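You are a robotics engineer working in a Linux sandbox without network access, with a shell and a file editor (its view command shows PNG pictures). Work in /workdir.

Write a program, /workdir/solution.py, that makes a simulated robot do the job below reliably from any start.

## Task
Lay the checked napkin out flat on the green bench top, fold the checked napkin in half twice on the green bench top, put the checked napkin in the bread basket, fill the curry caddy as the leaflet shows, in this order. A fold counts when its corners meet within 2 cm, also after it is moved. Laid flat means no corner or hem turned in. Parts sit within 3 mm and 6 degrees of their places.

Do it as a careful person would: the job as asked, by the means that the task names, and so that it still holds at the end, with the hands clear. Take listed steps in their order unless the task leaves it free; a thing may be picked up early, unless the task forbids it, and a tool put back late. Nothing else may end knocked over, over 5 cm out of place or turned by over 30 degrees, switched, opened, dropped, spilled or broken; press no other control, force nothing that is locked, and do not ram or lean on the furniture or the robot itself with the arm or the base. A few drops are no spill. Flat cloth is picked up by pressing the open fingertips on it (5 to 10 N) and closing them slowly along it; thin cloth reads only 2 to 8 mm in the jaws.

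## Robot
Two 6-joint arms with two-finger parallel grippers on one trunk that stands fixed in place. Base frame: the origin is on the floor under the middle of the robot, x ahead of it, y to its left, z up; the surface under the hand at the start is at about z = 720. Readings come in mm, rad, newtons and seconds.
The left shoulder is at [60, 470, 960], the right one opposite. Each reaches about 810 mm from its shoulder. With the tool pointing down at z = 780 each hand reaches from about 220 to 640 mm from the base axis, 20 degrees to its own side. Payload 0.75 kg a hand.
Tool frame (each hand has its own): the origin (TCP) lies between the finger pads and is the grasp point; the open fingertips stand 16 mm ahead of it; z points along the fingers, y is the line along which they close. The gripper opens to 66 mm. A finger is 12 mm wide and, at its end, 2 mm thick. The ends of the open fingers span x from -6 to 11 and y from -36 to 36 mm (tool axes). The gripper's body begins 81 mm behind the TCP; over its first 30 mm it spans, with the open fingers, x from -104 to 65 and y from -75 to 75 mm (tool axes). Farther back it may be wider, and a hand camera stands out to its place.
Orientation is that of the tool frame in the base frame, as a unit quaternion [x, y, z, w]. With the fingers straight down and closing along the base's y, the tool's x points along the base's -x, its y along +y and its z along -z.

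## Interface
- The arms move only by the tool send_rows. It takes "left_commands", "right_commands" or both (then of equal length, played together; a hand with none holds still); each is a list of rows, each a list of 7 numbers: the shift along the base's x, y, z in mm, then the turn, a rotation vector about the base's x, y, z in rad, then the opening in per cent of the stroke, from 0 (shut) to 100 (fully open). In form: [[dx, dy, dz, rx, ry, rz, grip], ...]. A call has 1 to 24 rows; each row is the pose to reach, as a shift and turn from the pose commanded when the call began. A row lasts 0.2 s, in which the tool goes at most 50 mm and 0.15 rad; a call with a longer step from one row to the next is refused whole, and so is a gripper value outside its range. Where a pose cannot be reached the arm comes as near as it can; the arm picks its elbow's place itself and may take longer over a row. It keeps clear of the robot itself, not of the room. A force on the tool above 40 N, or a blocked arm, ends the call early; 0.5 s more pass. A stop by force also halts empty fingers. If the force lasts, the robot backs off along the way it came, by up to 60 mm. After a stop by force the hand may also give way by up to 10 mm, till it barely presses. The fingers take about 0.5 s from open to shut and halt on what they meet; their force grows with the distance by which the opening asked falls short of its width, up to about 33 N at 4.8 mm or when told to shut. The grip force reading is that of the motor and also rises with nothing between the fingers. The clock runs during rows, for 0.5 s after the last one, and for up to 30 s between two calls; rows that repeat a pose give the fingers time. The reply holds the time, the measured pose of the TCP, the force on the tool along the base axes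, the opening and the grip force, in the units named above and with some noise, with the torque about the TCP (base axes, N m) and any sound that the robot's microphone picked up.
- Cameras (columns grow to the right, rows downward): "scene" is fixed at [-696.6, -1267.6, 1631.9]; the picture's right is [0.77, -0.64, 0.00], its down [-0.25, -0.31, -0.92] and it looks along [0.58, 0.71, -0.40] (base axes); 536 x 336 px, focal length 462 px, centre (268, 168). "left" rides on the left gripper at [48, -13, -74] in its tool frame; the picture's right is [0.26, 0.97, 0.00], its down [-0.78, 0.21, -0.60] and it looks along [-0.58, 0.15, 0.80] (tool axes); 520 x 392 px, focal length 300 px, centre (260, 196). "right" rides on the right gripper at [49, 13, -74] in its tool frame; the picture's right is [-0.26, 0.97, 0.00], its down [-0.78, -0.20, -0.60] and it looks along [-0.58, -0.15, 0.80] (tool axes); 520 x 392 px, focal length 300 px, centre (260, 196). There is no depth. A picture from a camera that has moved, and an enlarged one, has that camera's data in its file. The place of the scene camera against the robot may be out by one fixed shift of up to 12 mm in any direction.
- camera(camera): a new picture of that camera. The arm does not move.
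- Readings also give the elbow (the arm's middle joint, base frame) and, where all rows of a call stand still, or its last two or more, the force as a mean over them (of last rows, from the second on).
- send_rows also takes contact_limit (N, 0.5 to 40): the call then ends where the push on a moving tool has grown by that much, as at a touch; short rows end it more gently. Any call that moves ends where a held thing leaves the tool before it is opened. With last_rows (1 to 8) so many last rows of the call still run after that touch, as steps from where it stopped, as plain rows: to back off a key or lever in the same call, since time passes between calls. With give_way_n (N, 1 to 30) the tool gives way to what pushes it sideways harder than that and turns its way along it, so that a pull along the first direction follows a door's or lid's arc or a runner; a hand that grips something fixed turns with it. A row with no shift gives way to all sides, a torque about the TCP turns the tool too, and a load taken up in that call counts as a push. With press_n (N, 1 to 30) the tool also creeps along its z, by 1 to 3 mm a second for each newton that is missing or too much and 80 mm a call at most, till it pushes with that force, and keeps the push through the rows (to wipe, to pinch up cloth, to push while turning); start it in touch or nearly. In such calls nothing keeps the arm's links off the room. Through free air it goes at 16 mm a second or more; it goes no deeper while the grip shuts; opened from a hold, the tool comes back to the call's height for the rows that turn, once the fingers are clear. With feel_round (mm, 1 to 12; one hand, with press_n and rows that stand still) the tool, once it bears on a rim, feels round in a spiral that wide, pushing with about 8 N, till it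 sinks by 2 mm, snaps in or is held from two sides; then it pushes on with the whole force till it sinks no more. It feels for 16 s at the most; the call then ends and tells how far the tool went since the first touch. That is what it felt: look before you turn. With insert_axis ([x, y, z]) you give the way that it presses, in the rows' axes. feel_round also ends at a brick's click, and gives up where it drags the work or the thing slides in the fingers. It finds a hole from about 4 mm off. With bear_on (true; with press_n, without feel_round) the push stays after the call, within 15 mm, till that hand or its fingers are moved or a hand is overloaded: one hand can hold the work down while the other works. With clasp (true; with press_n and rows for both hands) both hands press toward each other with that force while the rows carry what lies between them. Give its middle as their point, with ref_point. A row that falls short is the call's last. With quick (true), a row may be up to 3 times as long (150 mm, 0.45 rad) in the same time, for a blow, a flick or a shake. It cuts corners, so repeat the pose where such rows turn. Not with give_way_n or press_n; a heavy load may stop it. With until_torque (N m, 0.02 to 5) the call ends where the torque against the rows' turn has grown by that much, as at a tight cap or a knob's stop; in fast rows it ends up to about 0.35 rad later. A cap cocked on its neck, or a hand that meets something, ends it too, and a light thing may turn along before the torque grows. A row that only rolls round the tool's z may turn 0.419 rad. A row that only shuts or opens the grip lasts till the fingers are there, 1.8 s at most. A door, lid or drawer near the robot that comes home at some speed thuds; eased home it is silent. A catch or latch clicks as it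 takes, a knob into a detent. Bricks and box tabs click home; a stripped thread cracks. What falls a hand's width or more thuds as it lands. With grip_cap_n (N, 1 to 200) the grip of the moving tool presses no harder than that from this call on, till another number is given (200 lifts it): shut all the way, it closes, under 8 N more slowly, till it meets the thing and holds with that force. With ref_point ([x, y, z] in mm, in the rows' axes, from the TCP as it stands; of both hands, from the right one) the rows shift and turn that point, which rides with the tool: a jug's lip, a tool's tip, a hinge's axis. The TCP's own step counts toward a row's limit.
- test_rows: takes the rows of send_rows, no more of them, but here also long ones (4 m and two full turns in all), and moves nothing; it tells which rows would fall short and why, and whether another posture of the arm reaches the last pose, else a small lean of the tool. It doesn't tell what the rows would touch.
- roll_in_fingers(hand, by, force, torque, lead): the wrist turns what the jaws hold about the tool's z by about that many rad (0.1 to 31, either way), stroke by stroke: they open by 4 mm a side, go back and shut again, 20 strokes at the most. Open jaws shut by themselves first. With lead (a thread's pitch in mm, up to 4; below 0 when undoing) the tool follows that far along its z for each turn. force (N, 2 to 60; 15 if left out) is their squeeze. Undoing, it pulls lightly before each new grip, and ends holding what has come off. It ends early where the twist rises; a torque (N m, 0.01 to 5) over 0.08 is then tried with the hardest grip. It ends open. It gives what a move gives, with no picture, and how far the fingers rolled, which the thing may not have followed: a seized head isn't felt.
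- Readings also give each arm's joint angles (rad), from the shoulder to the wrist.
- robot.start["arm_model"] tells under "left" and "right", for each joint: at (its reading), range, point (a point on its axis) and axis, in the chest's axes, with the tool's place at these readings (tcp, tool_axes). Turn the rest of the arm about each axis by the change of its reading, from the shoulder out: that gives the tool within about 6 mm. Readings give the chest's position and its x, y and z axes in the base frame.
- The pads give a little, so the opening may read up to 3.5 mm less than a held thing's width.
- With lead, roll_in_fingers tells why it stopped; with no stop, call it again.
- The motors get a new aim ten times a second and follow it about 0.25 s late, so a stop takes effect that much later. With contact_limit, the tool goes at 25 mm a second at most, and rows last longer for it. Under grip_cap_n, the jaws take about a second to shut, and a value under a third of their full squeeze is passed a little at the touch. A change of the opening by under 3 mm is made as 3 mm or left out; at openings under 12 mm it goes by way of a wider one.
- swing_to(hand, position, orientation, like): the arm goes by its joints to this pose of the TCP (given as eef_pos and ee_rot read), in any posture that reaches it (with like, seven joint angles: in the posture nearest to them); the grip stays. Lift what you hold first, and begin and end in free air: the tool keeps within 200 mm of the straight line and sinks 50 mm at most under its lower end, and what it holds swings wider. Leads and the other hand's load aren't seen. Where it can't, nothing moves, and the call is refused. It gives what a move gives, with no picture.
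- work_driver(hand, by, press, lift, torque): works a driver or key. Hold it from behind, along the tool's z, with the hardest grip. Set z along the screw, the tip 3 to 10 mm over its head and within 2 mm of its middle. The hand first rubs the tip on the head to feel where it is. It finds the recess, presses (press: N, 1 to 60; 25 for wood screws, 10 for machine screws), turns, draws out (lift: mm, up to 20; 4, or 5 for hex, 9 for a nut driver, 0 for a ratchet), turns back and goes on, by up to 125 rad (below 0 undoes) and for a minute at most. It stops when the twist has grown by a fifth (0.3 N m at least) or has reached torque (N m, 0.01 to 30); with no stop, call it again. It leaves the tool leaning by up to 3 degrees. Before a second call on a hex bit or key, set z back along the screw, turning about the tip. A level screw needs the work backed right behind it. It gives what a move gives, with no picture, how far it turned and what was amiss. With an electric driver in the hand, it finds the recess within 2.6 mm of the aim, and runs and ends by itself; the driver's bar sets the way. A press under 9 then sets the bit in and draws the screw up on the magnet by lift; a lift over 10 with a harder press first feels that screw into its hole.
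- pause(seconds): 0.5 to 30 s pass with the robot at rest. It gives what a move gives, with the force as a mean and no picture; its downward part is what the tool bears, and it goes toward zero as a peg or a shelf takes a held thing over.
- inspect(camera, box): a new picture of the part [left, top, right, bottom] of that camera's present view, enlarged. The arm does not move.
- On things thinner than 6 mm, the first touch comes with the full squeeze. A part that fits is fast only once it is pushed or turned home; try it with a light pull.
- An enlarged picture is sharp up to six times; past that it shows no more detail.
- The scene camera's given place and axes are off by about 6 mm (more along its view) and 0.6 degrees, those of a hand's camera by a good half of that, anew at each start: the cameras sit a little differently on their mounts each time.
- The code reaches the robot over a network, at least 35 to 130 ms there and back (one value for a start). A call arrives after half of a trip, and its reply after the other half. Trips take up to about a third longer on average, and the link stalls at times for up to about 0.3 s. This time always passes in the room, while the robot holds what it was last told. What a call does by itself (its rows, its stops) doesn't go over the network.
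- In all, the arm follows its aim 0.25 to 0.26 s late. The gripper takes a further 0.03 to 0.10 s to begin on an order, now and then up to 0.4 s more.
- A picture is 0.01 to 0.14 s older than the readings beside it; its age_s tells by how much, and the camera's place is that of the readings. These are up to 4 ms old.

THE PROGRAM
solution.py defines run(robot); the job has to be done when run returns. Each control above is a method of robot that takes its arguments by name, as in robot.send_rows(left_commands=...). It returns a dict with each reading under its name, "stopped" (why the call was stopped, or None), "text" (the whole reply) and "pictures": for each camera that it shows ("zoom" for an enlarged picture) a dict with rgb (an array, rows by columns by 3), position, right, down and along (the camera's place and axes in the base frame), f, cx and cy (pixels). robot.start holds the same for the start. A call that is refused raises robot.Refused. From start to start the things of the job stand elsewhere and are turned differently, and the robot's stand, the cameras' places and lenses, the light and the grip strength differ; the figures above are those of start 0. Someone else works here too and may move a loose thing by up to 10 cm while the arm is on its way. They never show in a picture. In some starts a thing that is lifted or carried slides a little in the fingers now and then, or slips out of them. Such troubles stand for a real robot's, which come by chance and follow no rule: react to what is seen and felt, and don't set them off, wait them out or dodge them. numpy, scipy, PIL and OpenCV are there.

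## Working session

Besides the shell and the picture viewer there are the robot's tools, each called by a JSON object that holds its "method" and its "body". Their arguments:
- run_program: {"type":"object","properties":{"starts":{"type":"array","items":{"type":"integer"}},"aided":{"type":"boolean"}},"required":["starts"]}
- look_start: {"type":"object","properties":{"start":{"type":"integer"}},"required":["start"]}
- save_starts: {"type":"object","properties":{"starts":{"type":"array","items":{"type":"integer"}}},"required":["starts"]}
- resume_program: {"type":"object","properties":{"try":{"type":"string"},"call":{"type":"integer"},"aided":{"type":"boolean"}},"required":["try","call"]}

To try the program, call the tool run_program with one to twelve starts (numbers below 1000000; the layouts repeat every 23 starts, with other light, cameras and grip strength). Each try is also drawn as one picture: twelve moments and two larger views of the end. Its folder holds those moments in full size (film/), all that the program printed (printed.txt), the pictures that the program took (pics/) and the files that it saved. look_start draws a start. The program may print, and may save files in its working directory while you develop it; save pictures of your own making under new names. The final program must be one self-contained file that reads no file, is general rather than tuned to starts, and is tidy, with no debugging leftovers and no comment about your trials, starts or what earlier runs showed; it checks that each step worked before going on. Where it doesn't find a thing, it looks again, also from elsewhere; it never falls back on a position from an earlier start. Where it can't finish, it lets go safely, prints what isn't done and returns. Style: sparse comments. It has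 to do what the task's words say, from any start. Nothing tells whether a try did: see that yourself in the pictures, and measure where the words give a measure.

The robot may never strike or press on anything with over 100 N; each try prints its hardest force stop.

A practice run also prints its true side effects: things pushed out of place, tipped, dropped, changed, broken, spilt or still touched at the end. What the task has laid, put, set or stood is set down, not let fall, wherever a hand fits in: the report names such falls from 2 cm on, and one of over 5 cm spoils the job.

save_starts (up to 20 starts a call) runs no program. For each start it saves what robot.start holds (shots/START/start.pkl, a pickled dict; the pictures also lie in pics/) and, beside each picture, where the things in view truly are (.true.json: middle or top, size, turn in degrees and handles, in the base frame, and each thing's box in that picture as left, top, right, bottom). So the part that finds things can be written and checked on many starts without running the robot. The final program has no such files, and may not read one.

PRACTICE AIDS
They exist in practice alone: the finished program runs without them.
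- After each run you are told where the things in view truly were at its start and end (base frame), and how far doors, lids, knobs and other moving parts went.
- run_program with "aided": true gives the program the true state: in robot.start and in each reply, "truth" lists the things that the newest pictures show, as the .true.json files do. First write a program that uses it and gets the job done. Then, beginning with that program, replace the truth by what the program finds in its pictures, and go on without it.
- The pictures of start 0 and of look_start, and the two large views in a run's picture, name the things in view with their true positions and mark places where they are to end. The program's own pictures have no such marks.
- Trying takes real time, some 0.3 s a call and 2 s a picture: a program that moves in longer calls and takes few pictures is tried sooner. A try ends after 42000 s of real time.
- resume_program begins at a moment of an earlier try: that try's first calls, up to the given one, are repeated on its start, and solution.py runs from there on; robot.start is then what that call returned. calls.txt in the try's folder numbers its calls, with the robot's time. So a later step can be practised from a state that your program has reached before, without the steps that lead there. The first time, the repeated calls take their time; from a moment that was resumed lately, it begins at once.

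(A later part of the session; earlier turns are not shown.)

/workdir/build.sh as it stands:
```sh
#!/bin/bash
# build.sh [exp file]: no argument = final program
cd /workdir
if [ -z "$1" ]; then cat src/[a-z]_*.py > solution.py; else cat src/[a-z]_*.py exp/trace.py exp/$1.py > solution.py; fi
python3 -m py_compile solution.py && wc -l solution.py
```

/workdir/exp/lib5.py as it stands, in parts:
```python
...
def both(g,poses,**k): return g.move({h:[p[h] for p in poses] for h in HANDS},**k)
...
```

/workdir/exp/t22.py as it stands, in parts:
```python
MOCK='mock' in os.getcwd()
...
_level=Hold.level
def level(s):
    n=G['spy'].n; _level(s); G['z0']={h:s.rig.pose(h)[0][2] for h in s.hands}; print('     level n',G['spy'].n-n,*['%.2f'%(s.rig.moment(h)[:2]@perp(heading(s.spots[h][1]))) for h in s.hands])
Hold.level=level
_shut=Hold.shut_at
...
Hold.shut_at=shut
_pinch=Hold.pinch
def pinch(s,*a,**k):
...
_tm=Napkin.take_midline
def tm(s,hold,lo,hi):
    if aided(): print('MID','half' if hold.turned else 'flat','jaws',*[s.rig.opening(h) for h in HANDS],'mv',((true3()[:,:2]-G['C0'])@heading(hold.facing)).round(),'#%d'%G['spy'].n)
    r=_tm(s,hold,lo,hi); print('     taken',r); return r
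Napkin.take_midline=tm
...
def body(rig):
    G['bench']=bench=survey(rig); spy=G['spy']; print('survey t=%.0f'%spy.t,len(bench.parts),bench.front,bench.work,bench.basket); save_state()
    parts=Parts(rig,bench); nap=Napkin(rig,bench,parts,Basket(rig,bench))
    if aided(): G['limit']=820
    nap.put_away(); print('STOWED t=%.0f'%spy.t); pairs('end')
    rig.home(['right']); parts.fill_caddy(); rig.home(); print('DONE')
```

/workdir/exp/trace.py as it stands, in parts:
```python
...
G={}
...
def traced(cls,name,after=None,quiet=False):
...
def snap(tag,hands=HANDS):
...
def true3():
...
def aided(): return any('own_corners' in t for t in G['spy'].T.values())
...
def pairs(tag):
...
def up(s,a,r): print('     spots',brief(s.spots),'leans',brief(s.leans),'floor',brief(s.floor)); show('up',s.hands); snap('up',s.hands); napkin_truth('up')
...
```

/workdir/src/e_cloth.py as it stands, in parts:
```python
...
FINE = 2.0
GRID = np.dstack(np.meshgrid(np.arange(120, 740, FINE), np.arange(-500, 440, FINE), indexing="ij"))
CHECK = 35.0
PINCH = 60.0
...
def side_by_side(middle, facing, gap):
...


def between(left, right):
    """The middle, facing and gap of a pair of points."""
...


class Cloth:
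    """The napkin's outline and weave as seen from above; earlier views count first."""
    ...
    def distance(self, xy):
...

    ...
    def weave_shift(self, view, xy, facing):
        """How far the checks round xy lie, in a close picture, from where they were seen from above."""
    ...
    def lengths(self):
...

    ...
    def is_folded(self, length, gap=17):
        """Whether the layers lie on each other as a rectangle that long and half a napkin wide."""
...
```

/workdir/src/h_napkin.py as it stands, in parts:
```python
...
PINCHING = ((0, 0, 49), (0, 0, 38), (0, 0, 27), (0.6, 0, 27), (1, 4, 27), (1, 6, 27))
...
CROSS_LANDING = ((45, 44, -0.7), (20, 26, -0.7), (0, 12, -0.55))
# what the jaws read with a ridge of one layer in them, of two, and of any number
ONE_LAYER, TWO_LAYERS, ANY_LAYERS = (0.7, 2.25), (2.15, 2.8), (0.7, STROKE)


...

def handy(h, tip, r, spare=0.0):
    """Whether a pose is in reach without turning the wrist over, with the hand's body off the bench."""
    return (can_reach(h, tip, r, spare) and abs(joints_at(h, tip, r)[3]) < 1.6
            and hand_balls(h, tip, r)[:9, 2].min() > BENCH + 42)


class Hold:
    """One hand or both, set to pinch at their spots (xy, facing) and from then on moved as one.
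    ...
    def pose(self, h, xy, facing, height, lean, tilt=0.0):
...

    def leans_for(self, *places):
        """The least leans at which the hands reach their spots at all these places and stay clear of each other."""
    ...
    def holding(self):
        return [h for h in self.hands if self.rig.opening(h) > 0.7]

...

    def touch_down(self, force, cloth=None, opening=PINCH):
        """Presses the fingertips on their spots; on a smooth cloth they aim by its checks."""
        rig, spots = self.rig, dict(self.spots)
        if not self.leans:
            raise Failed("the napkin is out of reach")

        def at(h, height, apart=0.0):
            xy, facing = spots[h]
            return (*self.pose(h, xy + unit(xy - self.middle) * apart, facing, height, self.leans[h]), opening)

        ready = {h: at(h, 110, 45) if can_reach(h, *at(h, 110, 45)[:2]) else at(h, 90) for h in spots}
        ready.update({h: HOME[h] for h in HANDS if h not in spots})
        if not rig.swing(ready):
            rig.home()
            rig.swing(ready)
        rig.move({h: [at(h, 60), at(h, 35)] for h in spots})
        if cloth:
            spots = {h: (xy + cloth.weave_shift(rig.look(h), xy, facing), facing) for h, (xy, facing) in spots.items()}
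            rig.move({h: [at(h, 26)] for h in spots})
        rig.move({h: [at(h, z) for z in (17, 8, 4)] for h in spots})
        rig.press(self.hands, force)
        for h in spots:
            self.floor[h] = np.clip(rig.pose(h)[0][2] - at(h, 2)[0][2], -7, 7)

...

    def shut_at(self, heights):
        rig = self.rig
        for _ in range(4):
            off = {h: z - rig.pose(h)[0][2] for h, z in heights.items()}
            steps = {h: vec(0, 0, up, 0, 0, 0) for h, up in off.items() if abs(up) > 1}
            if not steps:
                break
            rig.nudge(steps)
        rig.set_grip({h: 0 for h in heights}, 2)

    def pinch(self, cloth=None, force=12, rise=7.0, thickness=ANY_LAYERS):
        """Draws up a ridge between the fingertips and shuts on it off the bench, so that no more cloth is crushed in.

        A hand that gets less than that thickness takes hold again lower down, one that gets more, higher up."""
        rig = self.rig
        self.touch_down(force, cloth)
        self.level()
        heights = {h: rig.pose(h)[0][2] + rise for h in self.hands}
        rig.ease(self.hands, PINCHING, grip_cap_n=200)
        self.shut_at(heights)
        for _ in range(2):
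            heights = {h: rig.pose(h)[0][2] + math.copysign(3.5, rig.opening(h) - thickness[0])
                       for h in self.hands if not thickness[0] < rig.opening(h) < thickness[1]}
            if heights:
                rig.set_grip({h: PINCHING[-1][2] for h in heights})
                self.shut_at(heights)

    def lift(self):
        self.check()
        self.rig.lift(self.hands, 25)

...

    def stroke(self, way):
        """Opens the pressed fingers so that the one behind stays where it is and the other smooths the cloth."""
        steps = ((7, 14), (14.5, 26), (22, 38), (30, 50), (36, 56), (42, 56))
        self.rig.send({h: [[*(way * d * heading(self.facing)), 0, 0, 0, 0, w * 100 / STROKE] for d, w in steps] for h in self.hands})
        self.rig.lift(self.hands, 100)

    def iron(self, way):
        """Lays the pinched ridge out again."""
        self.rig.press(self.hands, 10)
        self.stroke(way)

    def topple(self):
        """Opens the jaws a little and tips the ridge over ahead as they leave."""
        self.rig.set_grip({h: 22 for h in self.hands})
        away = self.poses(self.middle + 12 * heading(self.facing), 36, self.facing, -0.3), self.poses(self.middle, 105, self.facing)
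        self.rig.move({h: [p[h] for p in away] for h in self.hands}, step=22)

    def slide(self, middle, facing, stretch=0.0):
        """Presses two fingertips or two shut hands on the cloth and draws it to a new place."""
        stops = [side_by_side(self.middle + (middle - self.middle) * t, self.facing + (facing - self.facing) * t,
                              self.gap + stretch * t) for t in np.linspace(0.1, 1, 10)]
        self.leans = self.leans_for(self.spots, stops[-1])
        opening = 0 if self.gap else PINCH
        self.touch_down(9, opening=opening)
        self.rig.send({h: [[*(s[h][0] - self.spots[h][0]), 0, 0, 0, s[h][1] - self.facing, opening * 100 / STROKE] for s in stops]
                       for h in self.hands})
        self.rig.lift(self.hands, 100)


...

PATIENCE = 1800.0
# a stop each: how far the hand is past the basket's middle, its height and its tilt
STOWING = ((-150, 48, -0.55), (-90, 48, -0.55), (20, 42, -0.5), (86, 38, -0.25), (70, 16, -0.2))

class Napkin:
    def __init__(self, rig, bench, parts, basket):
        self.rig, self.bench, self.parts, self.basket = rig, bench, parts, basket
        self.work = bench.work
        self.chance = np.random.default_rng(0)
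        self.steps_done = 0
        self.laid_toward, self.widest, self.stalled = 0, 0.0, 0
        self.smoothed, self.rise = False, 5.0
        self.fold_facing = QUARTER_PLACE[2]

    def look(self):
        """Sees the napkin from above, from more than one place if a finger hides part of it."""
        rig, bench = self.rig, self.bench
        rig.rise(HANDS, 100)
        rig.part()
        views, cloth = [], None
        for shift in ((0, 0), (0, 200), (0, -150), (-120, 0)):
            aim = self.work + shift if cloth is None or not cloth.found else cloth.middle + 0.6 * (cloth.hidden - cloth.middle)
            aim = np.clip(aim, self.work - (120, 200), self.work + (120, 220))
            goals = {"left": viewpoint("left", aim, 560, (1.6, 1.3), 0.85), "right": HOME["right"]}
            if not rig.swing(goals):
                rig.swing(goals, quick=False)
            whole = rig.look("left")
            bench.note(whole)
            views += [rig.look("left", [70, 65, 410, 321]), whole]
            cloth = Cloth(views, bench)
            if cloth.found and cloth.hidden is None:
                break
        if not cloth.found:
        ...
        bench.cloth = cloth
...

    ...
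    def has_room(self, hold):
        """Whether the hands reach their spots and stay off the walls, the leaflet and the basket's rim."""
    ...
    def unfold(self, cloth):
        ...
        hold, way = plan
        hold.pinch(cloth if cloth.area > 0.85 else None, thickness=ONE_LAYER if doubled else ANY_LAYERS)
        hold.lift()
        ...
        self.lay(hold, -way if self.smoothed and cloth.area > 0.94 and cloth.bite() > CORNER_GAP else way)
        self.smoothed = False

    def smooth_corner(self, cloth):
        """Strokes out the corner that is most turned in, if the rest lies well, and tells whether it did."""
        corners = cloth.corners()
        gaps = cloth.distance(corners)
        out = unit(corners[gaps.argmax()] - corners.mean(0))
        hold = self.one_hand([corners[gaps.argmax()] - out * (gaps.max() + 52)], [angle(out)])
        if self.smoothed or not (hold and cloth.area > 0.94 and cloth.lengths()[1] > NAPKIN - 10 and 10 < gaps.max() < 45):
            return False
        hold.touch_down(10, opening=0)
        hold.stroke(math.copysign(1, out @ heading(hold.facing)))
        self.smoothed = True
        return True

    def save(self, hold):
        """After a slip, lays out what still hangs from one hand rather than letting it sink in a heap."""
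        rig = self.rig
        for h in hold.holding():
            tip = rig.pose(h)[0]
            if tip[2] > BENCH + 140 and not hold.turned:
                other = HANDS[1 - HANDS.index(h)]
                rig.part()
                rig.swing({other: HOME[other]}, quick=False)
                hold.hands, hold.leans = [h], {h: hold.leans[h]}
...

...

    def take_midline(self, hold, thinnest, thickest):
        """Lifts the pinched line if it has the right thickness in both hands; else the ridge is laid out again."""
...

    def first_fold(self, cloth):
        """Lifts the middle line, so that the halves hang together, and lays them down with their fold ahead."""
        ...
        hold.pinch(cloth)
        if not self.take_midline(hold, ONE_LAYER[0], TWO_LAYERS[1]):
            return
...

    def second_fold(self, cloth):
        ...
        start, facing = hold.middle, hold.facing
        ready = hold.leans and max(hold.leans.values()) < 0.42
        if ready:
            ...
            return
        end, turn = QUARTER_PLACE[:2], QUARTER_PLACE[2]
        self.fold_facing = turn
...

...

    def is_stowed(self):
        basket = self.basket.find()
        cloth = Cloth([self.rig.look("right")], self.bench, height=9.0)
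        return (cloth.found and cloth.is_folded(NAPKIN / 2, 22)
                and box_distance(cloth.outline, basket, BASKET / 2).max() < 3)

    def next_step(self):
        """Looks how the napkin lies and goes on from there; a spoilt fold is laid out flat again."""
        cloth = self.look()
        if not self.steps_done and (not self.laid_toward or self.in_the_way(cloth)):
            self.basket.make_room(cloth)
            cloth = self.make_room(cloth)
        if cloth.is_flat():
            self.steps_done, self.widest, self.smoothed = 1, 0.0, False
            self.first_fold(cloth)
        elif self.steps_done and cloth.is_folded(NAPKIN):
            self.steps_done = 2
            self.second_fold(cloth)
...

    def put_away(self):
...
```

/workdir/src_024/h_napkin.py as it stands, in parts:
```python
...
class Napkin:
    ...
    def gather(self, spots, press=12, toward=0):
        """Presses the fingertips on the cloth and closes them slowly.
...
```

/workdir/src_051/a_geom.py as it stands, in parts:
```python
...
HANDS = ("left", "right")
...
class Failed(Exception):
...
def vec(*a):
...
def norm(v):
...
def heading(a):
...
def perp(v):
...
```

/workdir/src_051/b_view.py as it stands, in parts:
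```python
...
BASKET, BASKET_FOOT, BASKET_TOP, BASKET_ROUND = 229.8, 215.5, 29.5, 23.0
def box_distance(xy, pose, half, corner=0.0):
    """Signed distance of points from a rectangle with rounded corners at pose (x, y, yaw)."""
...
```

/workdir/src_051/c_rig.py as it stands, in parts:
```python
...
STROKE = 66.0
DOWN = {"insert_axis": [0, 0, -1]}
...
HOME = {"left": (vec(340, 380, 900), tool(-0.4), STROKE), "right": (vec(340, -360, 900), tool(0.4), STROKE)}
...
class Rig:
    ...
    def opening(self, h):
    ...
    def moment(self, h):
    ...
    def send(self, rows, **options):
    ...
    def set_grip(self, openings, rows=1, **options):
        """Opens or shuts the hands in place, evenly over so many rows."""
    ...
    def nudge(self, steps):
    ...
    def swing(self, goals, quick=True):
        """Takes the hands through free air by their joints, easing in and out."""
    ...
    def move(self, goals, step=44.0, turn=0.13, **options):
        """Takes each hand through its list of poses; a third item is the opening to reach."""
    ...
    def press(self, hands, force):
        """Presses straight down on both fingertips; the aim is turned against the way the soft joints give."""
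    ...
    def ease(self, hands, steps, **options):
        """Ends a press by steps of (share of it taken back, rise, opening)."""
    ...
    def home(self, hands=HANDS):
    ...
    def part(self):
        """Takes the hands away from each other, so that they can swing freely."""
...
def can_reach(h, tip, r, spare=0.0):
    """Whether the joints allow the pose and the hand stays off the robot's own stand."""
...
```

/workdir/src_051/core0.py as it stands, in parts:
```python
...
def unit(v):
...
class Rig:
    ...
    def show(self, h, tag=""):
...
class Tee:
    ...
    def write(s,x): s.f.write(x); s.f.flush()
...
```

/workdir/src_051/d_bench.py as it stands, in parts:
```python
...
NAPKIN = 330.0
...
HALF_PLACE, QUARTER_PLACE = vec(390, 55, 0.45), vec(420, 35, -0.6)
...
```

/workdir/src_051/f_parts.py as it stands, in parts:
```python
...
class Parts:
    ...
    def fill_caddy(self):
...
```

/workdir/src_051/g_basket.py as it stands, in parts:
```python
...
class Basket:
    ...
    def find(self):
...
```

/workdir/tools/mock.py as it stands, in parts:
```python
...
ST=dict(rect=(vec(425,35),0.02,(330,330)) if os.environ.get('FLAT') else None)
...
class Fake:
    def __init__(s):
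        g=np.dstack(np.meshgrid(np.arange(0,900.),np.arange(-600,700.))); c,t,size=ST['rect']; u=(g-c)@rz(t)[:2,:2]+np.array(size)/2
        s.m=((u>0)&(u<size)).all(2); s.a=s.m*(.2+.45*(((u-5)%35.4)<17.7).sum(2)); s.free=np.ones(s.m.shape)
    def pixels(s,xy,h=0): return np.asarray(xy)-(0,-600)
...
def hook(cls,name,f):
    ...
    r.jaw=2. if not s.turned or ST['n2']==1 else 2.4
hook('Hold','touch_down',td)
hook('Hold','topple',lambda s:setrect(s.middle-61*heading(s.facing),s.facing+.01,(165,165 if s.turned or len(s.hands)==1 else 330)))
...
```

```bash
cd /workdir; cp -r src src_052; python3 - <<'E'
p='src/h_napkin.py'; s=open(p).read()
def rep(a,b):
    global s
    assert s.count(a)==1,(s.count(a),a)
    s=s.replace(a,b)
def sub(a,b,new):
    global s
    i=s.index(a); j=s.index(b,i); s=s[:i]+new+s[j:]
sub('    def touch_down(','    def shut_at(','''    def over(self, h, height, opening, apart=0.0):
        xy, facing = self.spots[h]
        return (*self.pose(h, xy + unit(xy - self.middle) * apart, facing, height, self.leans[h]), opening)

    def approach(self, opening, cloth=None):
        """Brings the fingertips over their spots; on a smooth cloth they aim by its checks."""
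        rig = self.rig
        if not self.leans:
            raise Failed("the napkin is out of reach")
        ready = {h: self.over(h, 110, opening, 45) for h in self.hands}
        ready = {h: pose if can_reach(h, *pose[:2]) else self.over(h, 90, opening) for h, pose in ready.items()}
        ready.update({h: HOME[h] for h in HANDS if h not in ready})
        if not rig.swing(ready):
            rig.home()
            rig.swing(ready)
        rig.move({h: [self.over(h, z, opening) for z in (60, 35)] for h in self.hands})
        if cloth:
            self.spots = {h: (xy + cloth.weave_shift(rig.look(h), xy, facing), facing) for h, (xy, facing) in self.spots.items()}
            rig.move({h: [self.over(h, 26, opening)] for h in self.hands})

    def touch_down(self, hands, force, opening):
        self.rig.move({h: [self.over(h, z, opening) for z in (17, 8, 4)] for h in hands})
        self.rig.press(hands, force)
        for h in hands:
            self.floor[h] = np.clip(self.rig.pose(h)[0][2] - self.over(h, 2, opening)[0][2], -7, 7)

    def level(self, hands):
        """Rocks the pressed hands till both fingertips of each bear."""
        axes = {h: vec(*perp(heading(self.spots[h][1])), 0) for h in hands}
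        for _ in range(7):
            moments = {h: self.rig.moment(h) @ axes[h] for h in hands}
            steps = {h: np.r_[0, 0, 0, math.copysign(0.0042, m) * axes[h]] for h, m in moments.items() if abs(m) > 0.19}
            if not steps:
                break
            self.rig.nudge(steps)

''')
sub('    def pinch(','    def lift(','''    def gather(self, rise):
        """Draws up a ridge between the pressed fingertips and shuts on it off the bench, so that no more cloth is crushed in."""
        heights = {h: self.rig.pose(h)[0][2] + rise for h in self.hands}
        self.rig.ease(self.hands, PINCHING, grip_cap_n=200)
        self.shut_at(heights)

    def pinch(self, cloth=None, thickest=STROKE):
        """Pinches the cloth. A hand that misses takes hold again lower down, one that gets too much, higher up."""
        rig = self.rig
        self.approach(PINCH, cloth)
        self.touch_down(self.hands, 12, PINCH)
        self.level(self.hands)
        self.gather(7)
        for _ in range(2):
            heights = {h: rig.pose(h)[0][2] + math.copysign(3.5, rig.opening(h) - EMPTY)
                       for h in self.hands if not EMPTY < rig.opening(h) < thickest}
            if heights:
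                rig.set_grip({h: PINCHING[-1][2] for h in heights})
                self.shut_at(heights)

    def pinch_double(self, cloth):
        """Pinches two layers. The left hand, at their fold, begins, so that the ridge starts in both."""
        self.approach(PINCH, cloth)
        self.touch_down(["left"], 14, PINCH)
        self.level(["left"])
        self.rig.set_grip({"left": PINCH - 10}, 2)
        self.touch_down(["right"], 14, PINCH - 5)
        self.level(["right"])
        self.gather(5)

''')
rep('''# what the jaws read with a ridge of one layer in them, of two, and of any number
ONE_LAYER, TWO_LAYERS, ANY_LAYERS = (0.7, 2.25), (2.15, 2.8), (0.7, STROKE)
''','''# the most that the jaws read when empty, and with a clean ridge of one layer, of two, and of two at their fold
EMPTY, ONE_LAYER, TWO_LAYERS, FOLDED_LAYERS = 0.7, 2.15, 3.0, 5.2
''')
s=s.replace('opening(h) > 0.7','opening(h) > EMPTY')
sub('    def stroke(','    def topple(','''    def iron(self, way):
        """Lays the pinched ridge out again: the finger behind stays where it is and the other draws the cloth."""
        steps = ((7, 14), (14.5, 26), (22, 38), (30, 50), (36, 56), (42, 56))
        self.rig.press(self.hands, 10)
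        self.rig.send({h: [[*(way * d * heading(self.facing)), 0, 0, 0, 0, w * 100 / STROKE] for d, w in steps] for h in self.hands})
        self.rig.lift(self.hands, 100)

    def wipe(self, h, shift):
        """Holds the cloth down with the other hand and strokes it lightly with this one."""
        self.approach(0)
        self.touch_down([other_hand(h)], 15, 0)
        self.touch_down([h], 3, 0)
        self.rig.send({h: [[*(shift * t), 0, 0, 0, 0, 0] for t in np.linspace(0.1, 1, 10)]}, press_n=2, **DOWN)
        self.rig.lift(self.hands, 100)

''')
rep("        self.touch_down(9, opening=opening)\n","        self.approach(opening)\n        self.touch_down(self.hands, 9, opening)\n")
rep("other = HANDS[1 - HANDS.index(h)]\n                rig.part()\n                rig.swing({other: HOME[other]}, quick=False)","rig.part()\n                rig.swing({other_hand(h): HOME[other_hand(h)]}, quick=False)")
rep('''def handy(''','''def other_hand(h):
    return HANDS[1 - HANDS.index(h)]


def handy(''')
rep("thickness=ONE_LAYER if doubled else ANY_LAYERS)","ONE_LAYER + 0.1 if doubled else STROKE)")
sub('    def smooth_corner(','    def save(','''    def smooth_corner(self, cloth):
        """Strokes out the corner that is most turned in, if the rest lies well, and tells whether it did."""
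        corners = cloth.corners()
        gaps = cloth.distance(corners)
        k, flap = gaps.argmax(), math.sqrt(2) * gaps.max()
        if self.smoothed or cloth.area < 0.94 or cloth.lengths()[1] < NAPKIN - 10 or not 14 < flap < 75:
            return False
        self.smoothed = True
        inward, along = sorted([unit(corners[k - n] - corners[k]) for n in (1, 3)], key=lambda u: abs(u[1]))
        h = "left" if along[1] < 0 else "right"
        ends = {h: corners[k] + (flap + 26) * along + (0.7 * flap + 4) * inward,
                other_hand(h): corners[k] + 290 * along + (0.7 * flap + 30) * inward}
        facing = between(ends["left"], ends["right"])[1]
        hold = Hold(self.rig, {g: (ends[g], facing) for g in HANDS})
        shift = unit(ends[h] - ends[other_hand(h)]) * (flap + 40)
        hold.leans = hold.leans_for(hold.spots, {**hold.spots, h: (ends[h] + shift, facing)})
        if not self.has_room(hold):
            return False
        hold.wipe(h, shift)
        return True

''')
sub('    def take_midline(','    def first_fold(','''    def take_midline(self, hold, is_clean):
        """Lifts the pinched line, or lays the ridge out again if it is not clean."""
        if is_clean:
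            hold.lift()
        else:
            self.rig.move({h: [hold.over(h, 4, 0)] for h in HANDS})
            hold.iron(0)
        return is_clean

''')
rep("        if not self.take_midline(hold, ONE_LAYER[0], TWO_LAYERS[1]):","        if not self.take_midline(hold, all(EMPTY < self.rig.opening(h) < TWO_LAYERS for h in HANDS)):")
sub("        ready = hold.leans and","        end, turn = QUARTER","""        flat = Hold(self.rig, side_by_side(start, across, 230))
        if not hold.leans or max(hold.leans.values()) > 0.42:
            flat.slide(HALF_PLACE[:2], HALF_PLACE[2], 6)
            return
        hold.pinch_double(cloth)
        fold, hems = map(self.rig.opening, ("left", "right"))
        if not self.take_midline(hold, ONE_LAYER < fold < FOLDED_LAYERS and ONE_LAYER < hems < TWO_LAYERS):
            flat.slide(HALF_PLACE[:2], HALF_PLACE[2], 15)
            return
""")
rep("self.smoothed, self.rise = False, 5.0","self.smoothed = False")
rep("STOWING = ((-150, 48, -0.55), (-90, 48, -0.55), (20, 42, -0.5), (86, 38, -0.25), (70, 16, -0.2))","STOWING = ((-165, 72, -0.65), (-100, 84, -0.65), (-40, 76, -0.6), (25, 58, -0.5), (86, 40, -0.25), (70, 16, -0.2))")
sub('    def is_stowed(','    def next_step(','''    def is_stowed(self):
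        """Whether the napkin lies folded in the basket; if it has stayed on the rim, it is first slid in."""
        for slides_left in (2, 1, 0):
            basket = self.basket.find()
            cloth = Cloth([self.rig.look("right")], self.bench, height=9.0)
            if not cloth.found:
                break
            if cloth.is_folded(NAPKIN / 2, 22) and box_distance(cloth.outline, basket, BASKET / 2).max() < 0:
                return True
            short = basket[:2] - cloth.middle
            if not (slides_left and 10 < norm(short) < 80):
                break
            start = cloth.middle + 0.3 * short
            Hold(self.rig, {"right": (start, 0.0)}).slide(start + 1.2 * short, 0.0)
        return False

''')
rep("PATIENCE = 1800.0","PATIENCE = 2400.0")
open(p,'w').write(s)
p='src/e_cloth.py'; s=open(p).read(); rep("np.arange(-500, 440, FINE)","np.arange(-540, 440, FINE)"); open(p,'w').write(s)
p='exp/t22.py'; s=open(p).read()
sub("def level(s):","Hold.level=level","""def level(s,hands):
    n=G['spy'].n; _level(s,hands); G.setdefault('z0',{}).update({h:s.rig.pose(h)[0][2] for h in hands}); print('     level n',G['spy'].n-n,*['%s %.2f'%(h[0],s.rig.moment(h)[:2]@perp(heading(s.spots[h][1]))) for h in hands])
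""")
sub("_pinch=Hold.pinch","_tm=","""_ap=Hold.approach
def ap(s,*a,**k):
    if aided(): G['C0']=true3()[:,:2]
    _ap(s,*a,**k)
Hold.approach=ap
_td=Hold.touch_down
def td(s,hands,*a):
    if s.turned and hands==['right']:
        snap('begun',['right'])
        if aided(): print('BEGUN mv',((true3()[:,:2]-G['C0'])@heading(s.facing)).round())
    _td(s,hands,*a)
Hold.touch_down=td
traced(Hold,'pinch_double',up,quiet=True)
traced(Hold,'wipe')
""")
rep("def tm(s,hold,lo,hi):","def tm(s,hold,ok):"); rep("_tm(s,hold,lo,hi)","_tm(s,hold,ok)")
open('exp/t23.py','w').write(s)
p='tools/mock.py'; s=open(p).read(); rep("hook('Hold','touch_down',td)","hook('Hold','approach',td)")
rep("s.a=s.m*(","ST['dog']=ST.get('dog',0)+1\n        if os.environ.get('DOG') and ST['dog']<int(os.environ['DOG']): s.m&=(abs(u-np.array(size)*[int(k) for k in os.environ['K']]).sum(2)>38)\n        s.a=s.m*(")
s=s.replace("s.m=((u>0)&(u<size)).all(2); ST","s.m=((u>0)&(u<size)).all(2); ST")
open(p,'w').write(s)
E
grep -n "def lift" -A3 src/c_rig.py; ./build.sh t23; sed -i "s/G\['limit'\]=820/G['limit']=300 if MOCK else 820/" exp/t23.py; ./build.sh t23; for k in 00 11; do DOG=6 K=$k FLAT=1 timeout 250 python3 tools/mock.py 8 2>&1 | tail -4 | cut -c1-200; grep -E "Error|BITE|MID|taken|END|_fold|slide|stow|DONE|wipe|smooth|STOWED" /tmp/mock_start8/log.txt | cut -c1-150 | head -30; done
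```

```text
165:    def lift(self, hands, height):
166-        self.ease(hands, [(t, height * up, self.grip[hands[0]]) for t, up in ((0.6, 0), (1, 0.2), (1, 0.6), (1, 1))])
167-
168-    def let_go(self):
2111 solution.py
2111 solution.py
EXCEPTION
mock time 301.7999999999997
 slide #25-61 t=51 ([ 389.4 -309.9   -0. ] Cloth(0.99)) -> EXC
BITE n 2 r want 7.0 got 7.2 o2.0 | #68
BITE n 2 r want 7.0 got 7.2 o2.0 | #84
  wipe #93-102 t=100 (right [ -7.7 -79.8]) -> None
 smooth_corner #93-102 t=100 (Cloth(0.99)) -> True
BITE n 2 r want 7.0 got 7.2 o2.0 | #115
BITE n 2 r want 7.0 got 7.2 o2.0 | #131
BITE n 2 l want 7.0 got 7.0 o2.0 | r want 7.0 got 7.2 o2.0 | #151
MID flat jaws 2.0 2.0 mv [0. 0. 0. 0.] #153
     taken True
 first_fold #140-166 t=164 (Cloth(1.00)) -> None
  slide #170-177 t=179 ([390.  55.] 0.45 6) -> None
 second_fold #170-177 t=179 (Cloth(0.50)) -> None
BITE n 2 l want 5.0 got 5.0 o2.0 | r want 5.0 got 5.3 o2.0 | #196
MID half jaws 2.0 2.0 mv [0. 0. 0. 0.] #198
     taken False
  slide #202-208 t=212 ([390.  55.] 0.45 15) -> None
 second_fold #182-208 t=212 (Cloth(0.50)) -> None
BITE n 2 l want 5.0 got 5.0 o2.4 | r want 5.0 got 5.3 o2.4 | #227
MID half jaws 2.4 2.4 mv [0. 0. 0. 0.] #229
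     taken True
 second_fold #213-242 t=243 (Cloth(0.50)) -> None
  slide #248-255 t=259 ([389.4  50. ] -0.49) -> None
 stow #246-255 t=259 (Cloth(0.25)) -> False
 stow #259-270 t=280 (Cloth(0.25)) -> True
 is_stowed #270-273 t=282 () -> True
STOWED t=282
    rig.home(['right']); parts.fill_caddy(); rig.home(); print('DONE')
END t=302 real 23
EXCEPTION
mock time 301.3999999999997
 slide #25-61 t=51 ([ 389.4 -309.9   -0. ] Cloth(0.99)) -> EXC
BITE n 2 r want 7.0 got 7.1 o2.0 | #68
BITE n 2 r want 7.0 got 7.1 o2.0 | #84
  wipe #93-102 t=100 (left [ 7.7 79.8]) -> None
 smooth_corner #93-102 t=100 (Cloth(0.99)) -> True
BITE n 2 r want 7.0 got 7.1 o2.0 | #115
BITE n 2 r want 7.0 got 7.1 o2.0 | #131
BITE n 2 l want 7.0 got 7.0 o2.0 | r want 7.0 got 7.2 o2.0 | #151
MID flat jaws 2.0 2.0 mv [0. 0. 0. 0.] #153
     taken True
 first_fold #140-166 t=163 (Cloth(1.00)) -> None
  slide #170-177 t=178 ([390.  55.] 0.45 6) -> None
 second_fold #170-177 t=178 (Cloth(0.50)) -> None
BITE n 2 l want 5.0 got 5.0 o2.0 | r want 5.0 got 5.3 o2.0 | #196
MID half jaws 2.0 2.0 mv [0. 0. 0. 0.] #198
     taken False
  slide #202-208 t=211 ([390.  55.] 0.45 15) -> None
 second_fold #182-208 t=211 (Cloth(0.50)) -> None
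BITE n 2 l want 5.0 got 5.0 o2.4 | r want 5.0 got 5.3 o2.4 | #227
MID half jaws 2.4 2.4 mv [0. 0. 0. 0.] #229
     taken True
 second_fold #213-242 t=243 (Cloth(0.50)) -> None
  slide #248-255 t=258 ([389.4  50. ] -0.49) -> None
 stow #246-255 t=258 (Cloth(0.25)) -> False
 stow #259-270 t=280 (Cloth(0.25)) -> True
 is_stowed #270-273 t=281 () -> True
STOWED t=281
    rig.home(['right']); parts.fill_caddy(); rig.home(); print('DONE')
END t=301 real 23
```

```bash
cd /workdir; python3 - <<'E'
p='exp/t23.py'; s=open(p).read()
i=s.index("    if aided(): G['limit']")
s=s[:i]+"""    global PATIENCE
    if aided(): PATIENCE=50 if MOCK else 600; G['limit']=330 if MOCK else 1150
    try: nap.put_away(); print('STOWED t=%.0f'%spy.t); pairs('end')
    except Failed as e:
        print('Failed napkin',e); nap.look()
    rig.home(['right']); parts.fill_caddy(); rig.home(); print('DONE')
"""
s=s.replace("    _td(s,hands,*a)\n","    _td(s,hands,*a)\n    if len(hands)<len(s.hands): show('both')\n")
open(p,'w').write(s)
E
./build.sh t23; FLAT=1 timeout 250 python3 tools/mock.py 8 2>&1 | tail -4 | cut -c1-200; grep -E "Error|Failed|END|_fold|stow|DONE|STOWED|seat|both" /tmp/mock_start8/log.txt | cut -c1-150 | head; sed -i 's/elif re.match(r.STOWED/elif re.match(r"Failed|STOWED|DONE|END",l): out.append(l[:30])\n        elif re.match(r'"'"'XSTOWED/' tools/seq.py
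```

```text
2115 solution.py
EXCEPTION
mock time 330.4999999999998
 first_fold #93-119 t=110 (Cloth(1.00)) -> None
 second_fold #123-130 t=124 (Cloth(0.50)) -> None
    both l [418.3  75.   11.3] F[0 0 0] o60.0 r [325.6  24.7  35.5] F[0 0 0] o60.0
    both l [418.3  75.   11.3] F[0 0 0] o50.0 r [328.5   1.3   2.2] F[0 0 0] o55.0
 second_fold #135-161 t=157 (Cloth(0.50)) -> None
    both l [418.4  74.8  11.3] F[0 0 0] o60.0 r [325.6  24.6  35.5] F[0 0 0] o60.0
    both l [418.4  74.8  11.3] F[0 0 0] o50.0 r [328.5   1.3   2.2] F[0 0 0] o55.0
 second_fold #166-195 t=189 (Cloth(0.50)) -> None
 stow #199-208 t=204 (Cloth(0.25)) -> False
 stow #212-223 t=226 (Cloth(0.25)) -> True
```

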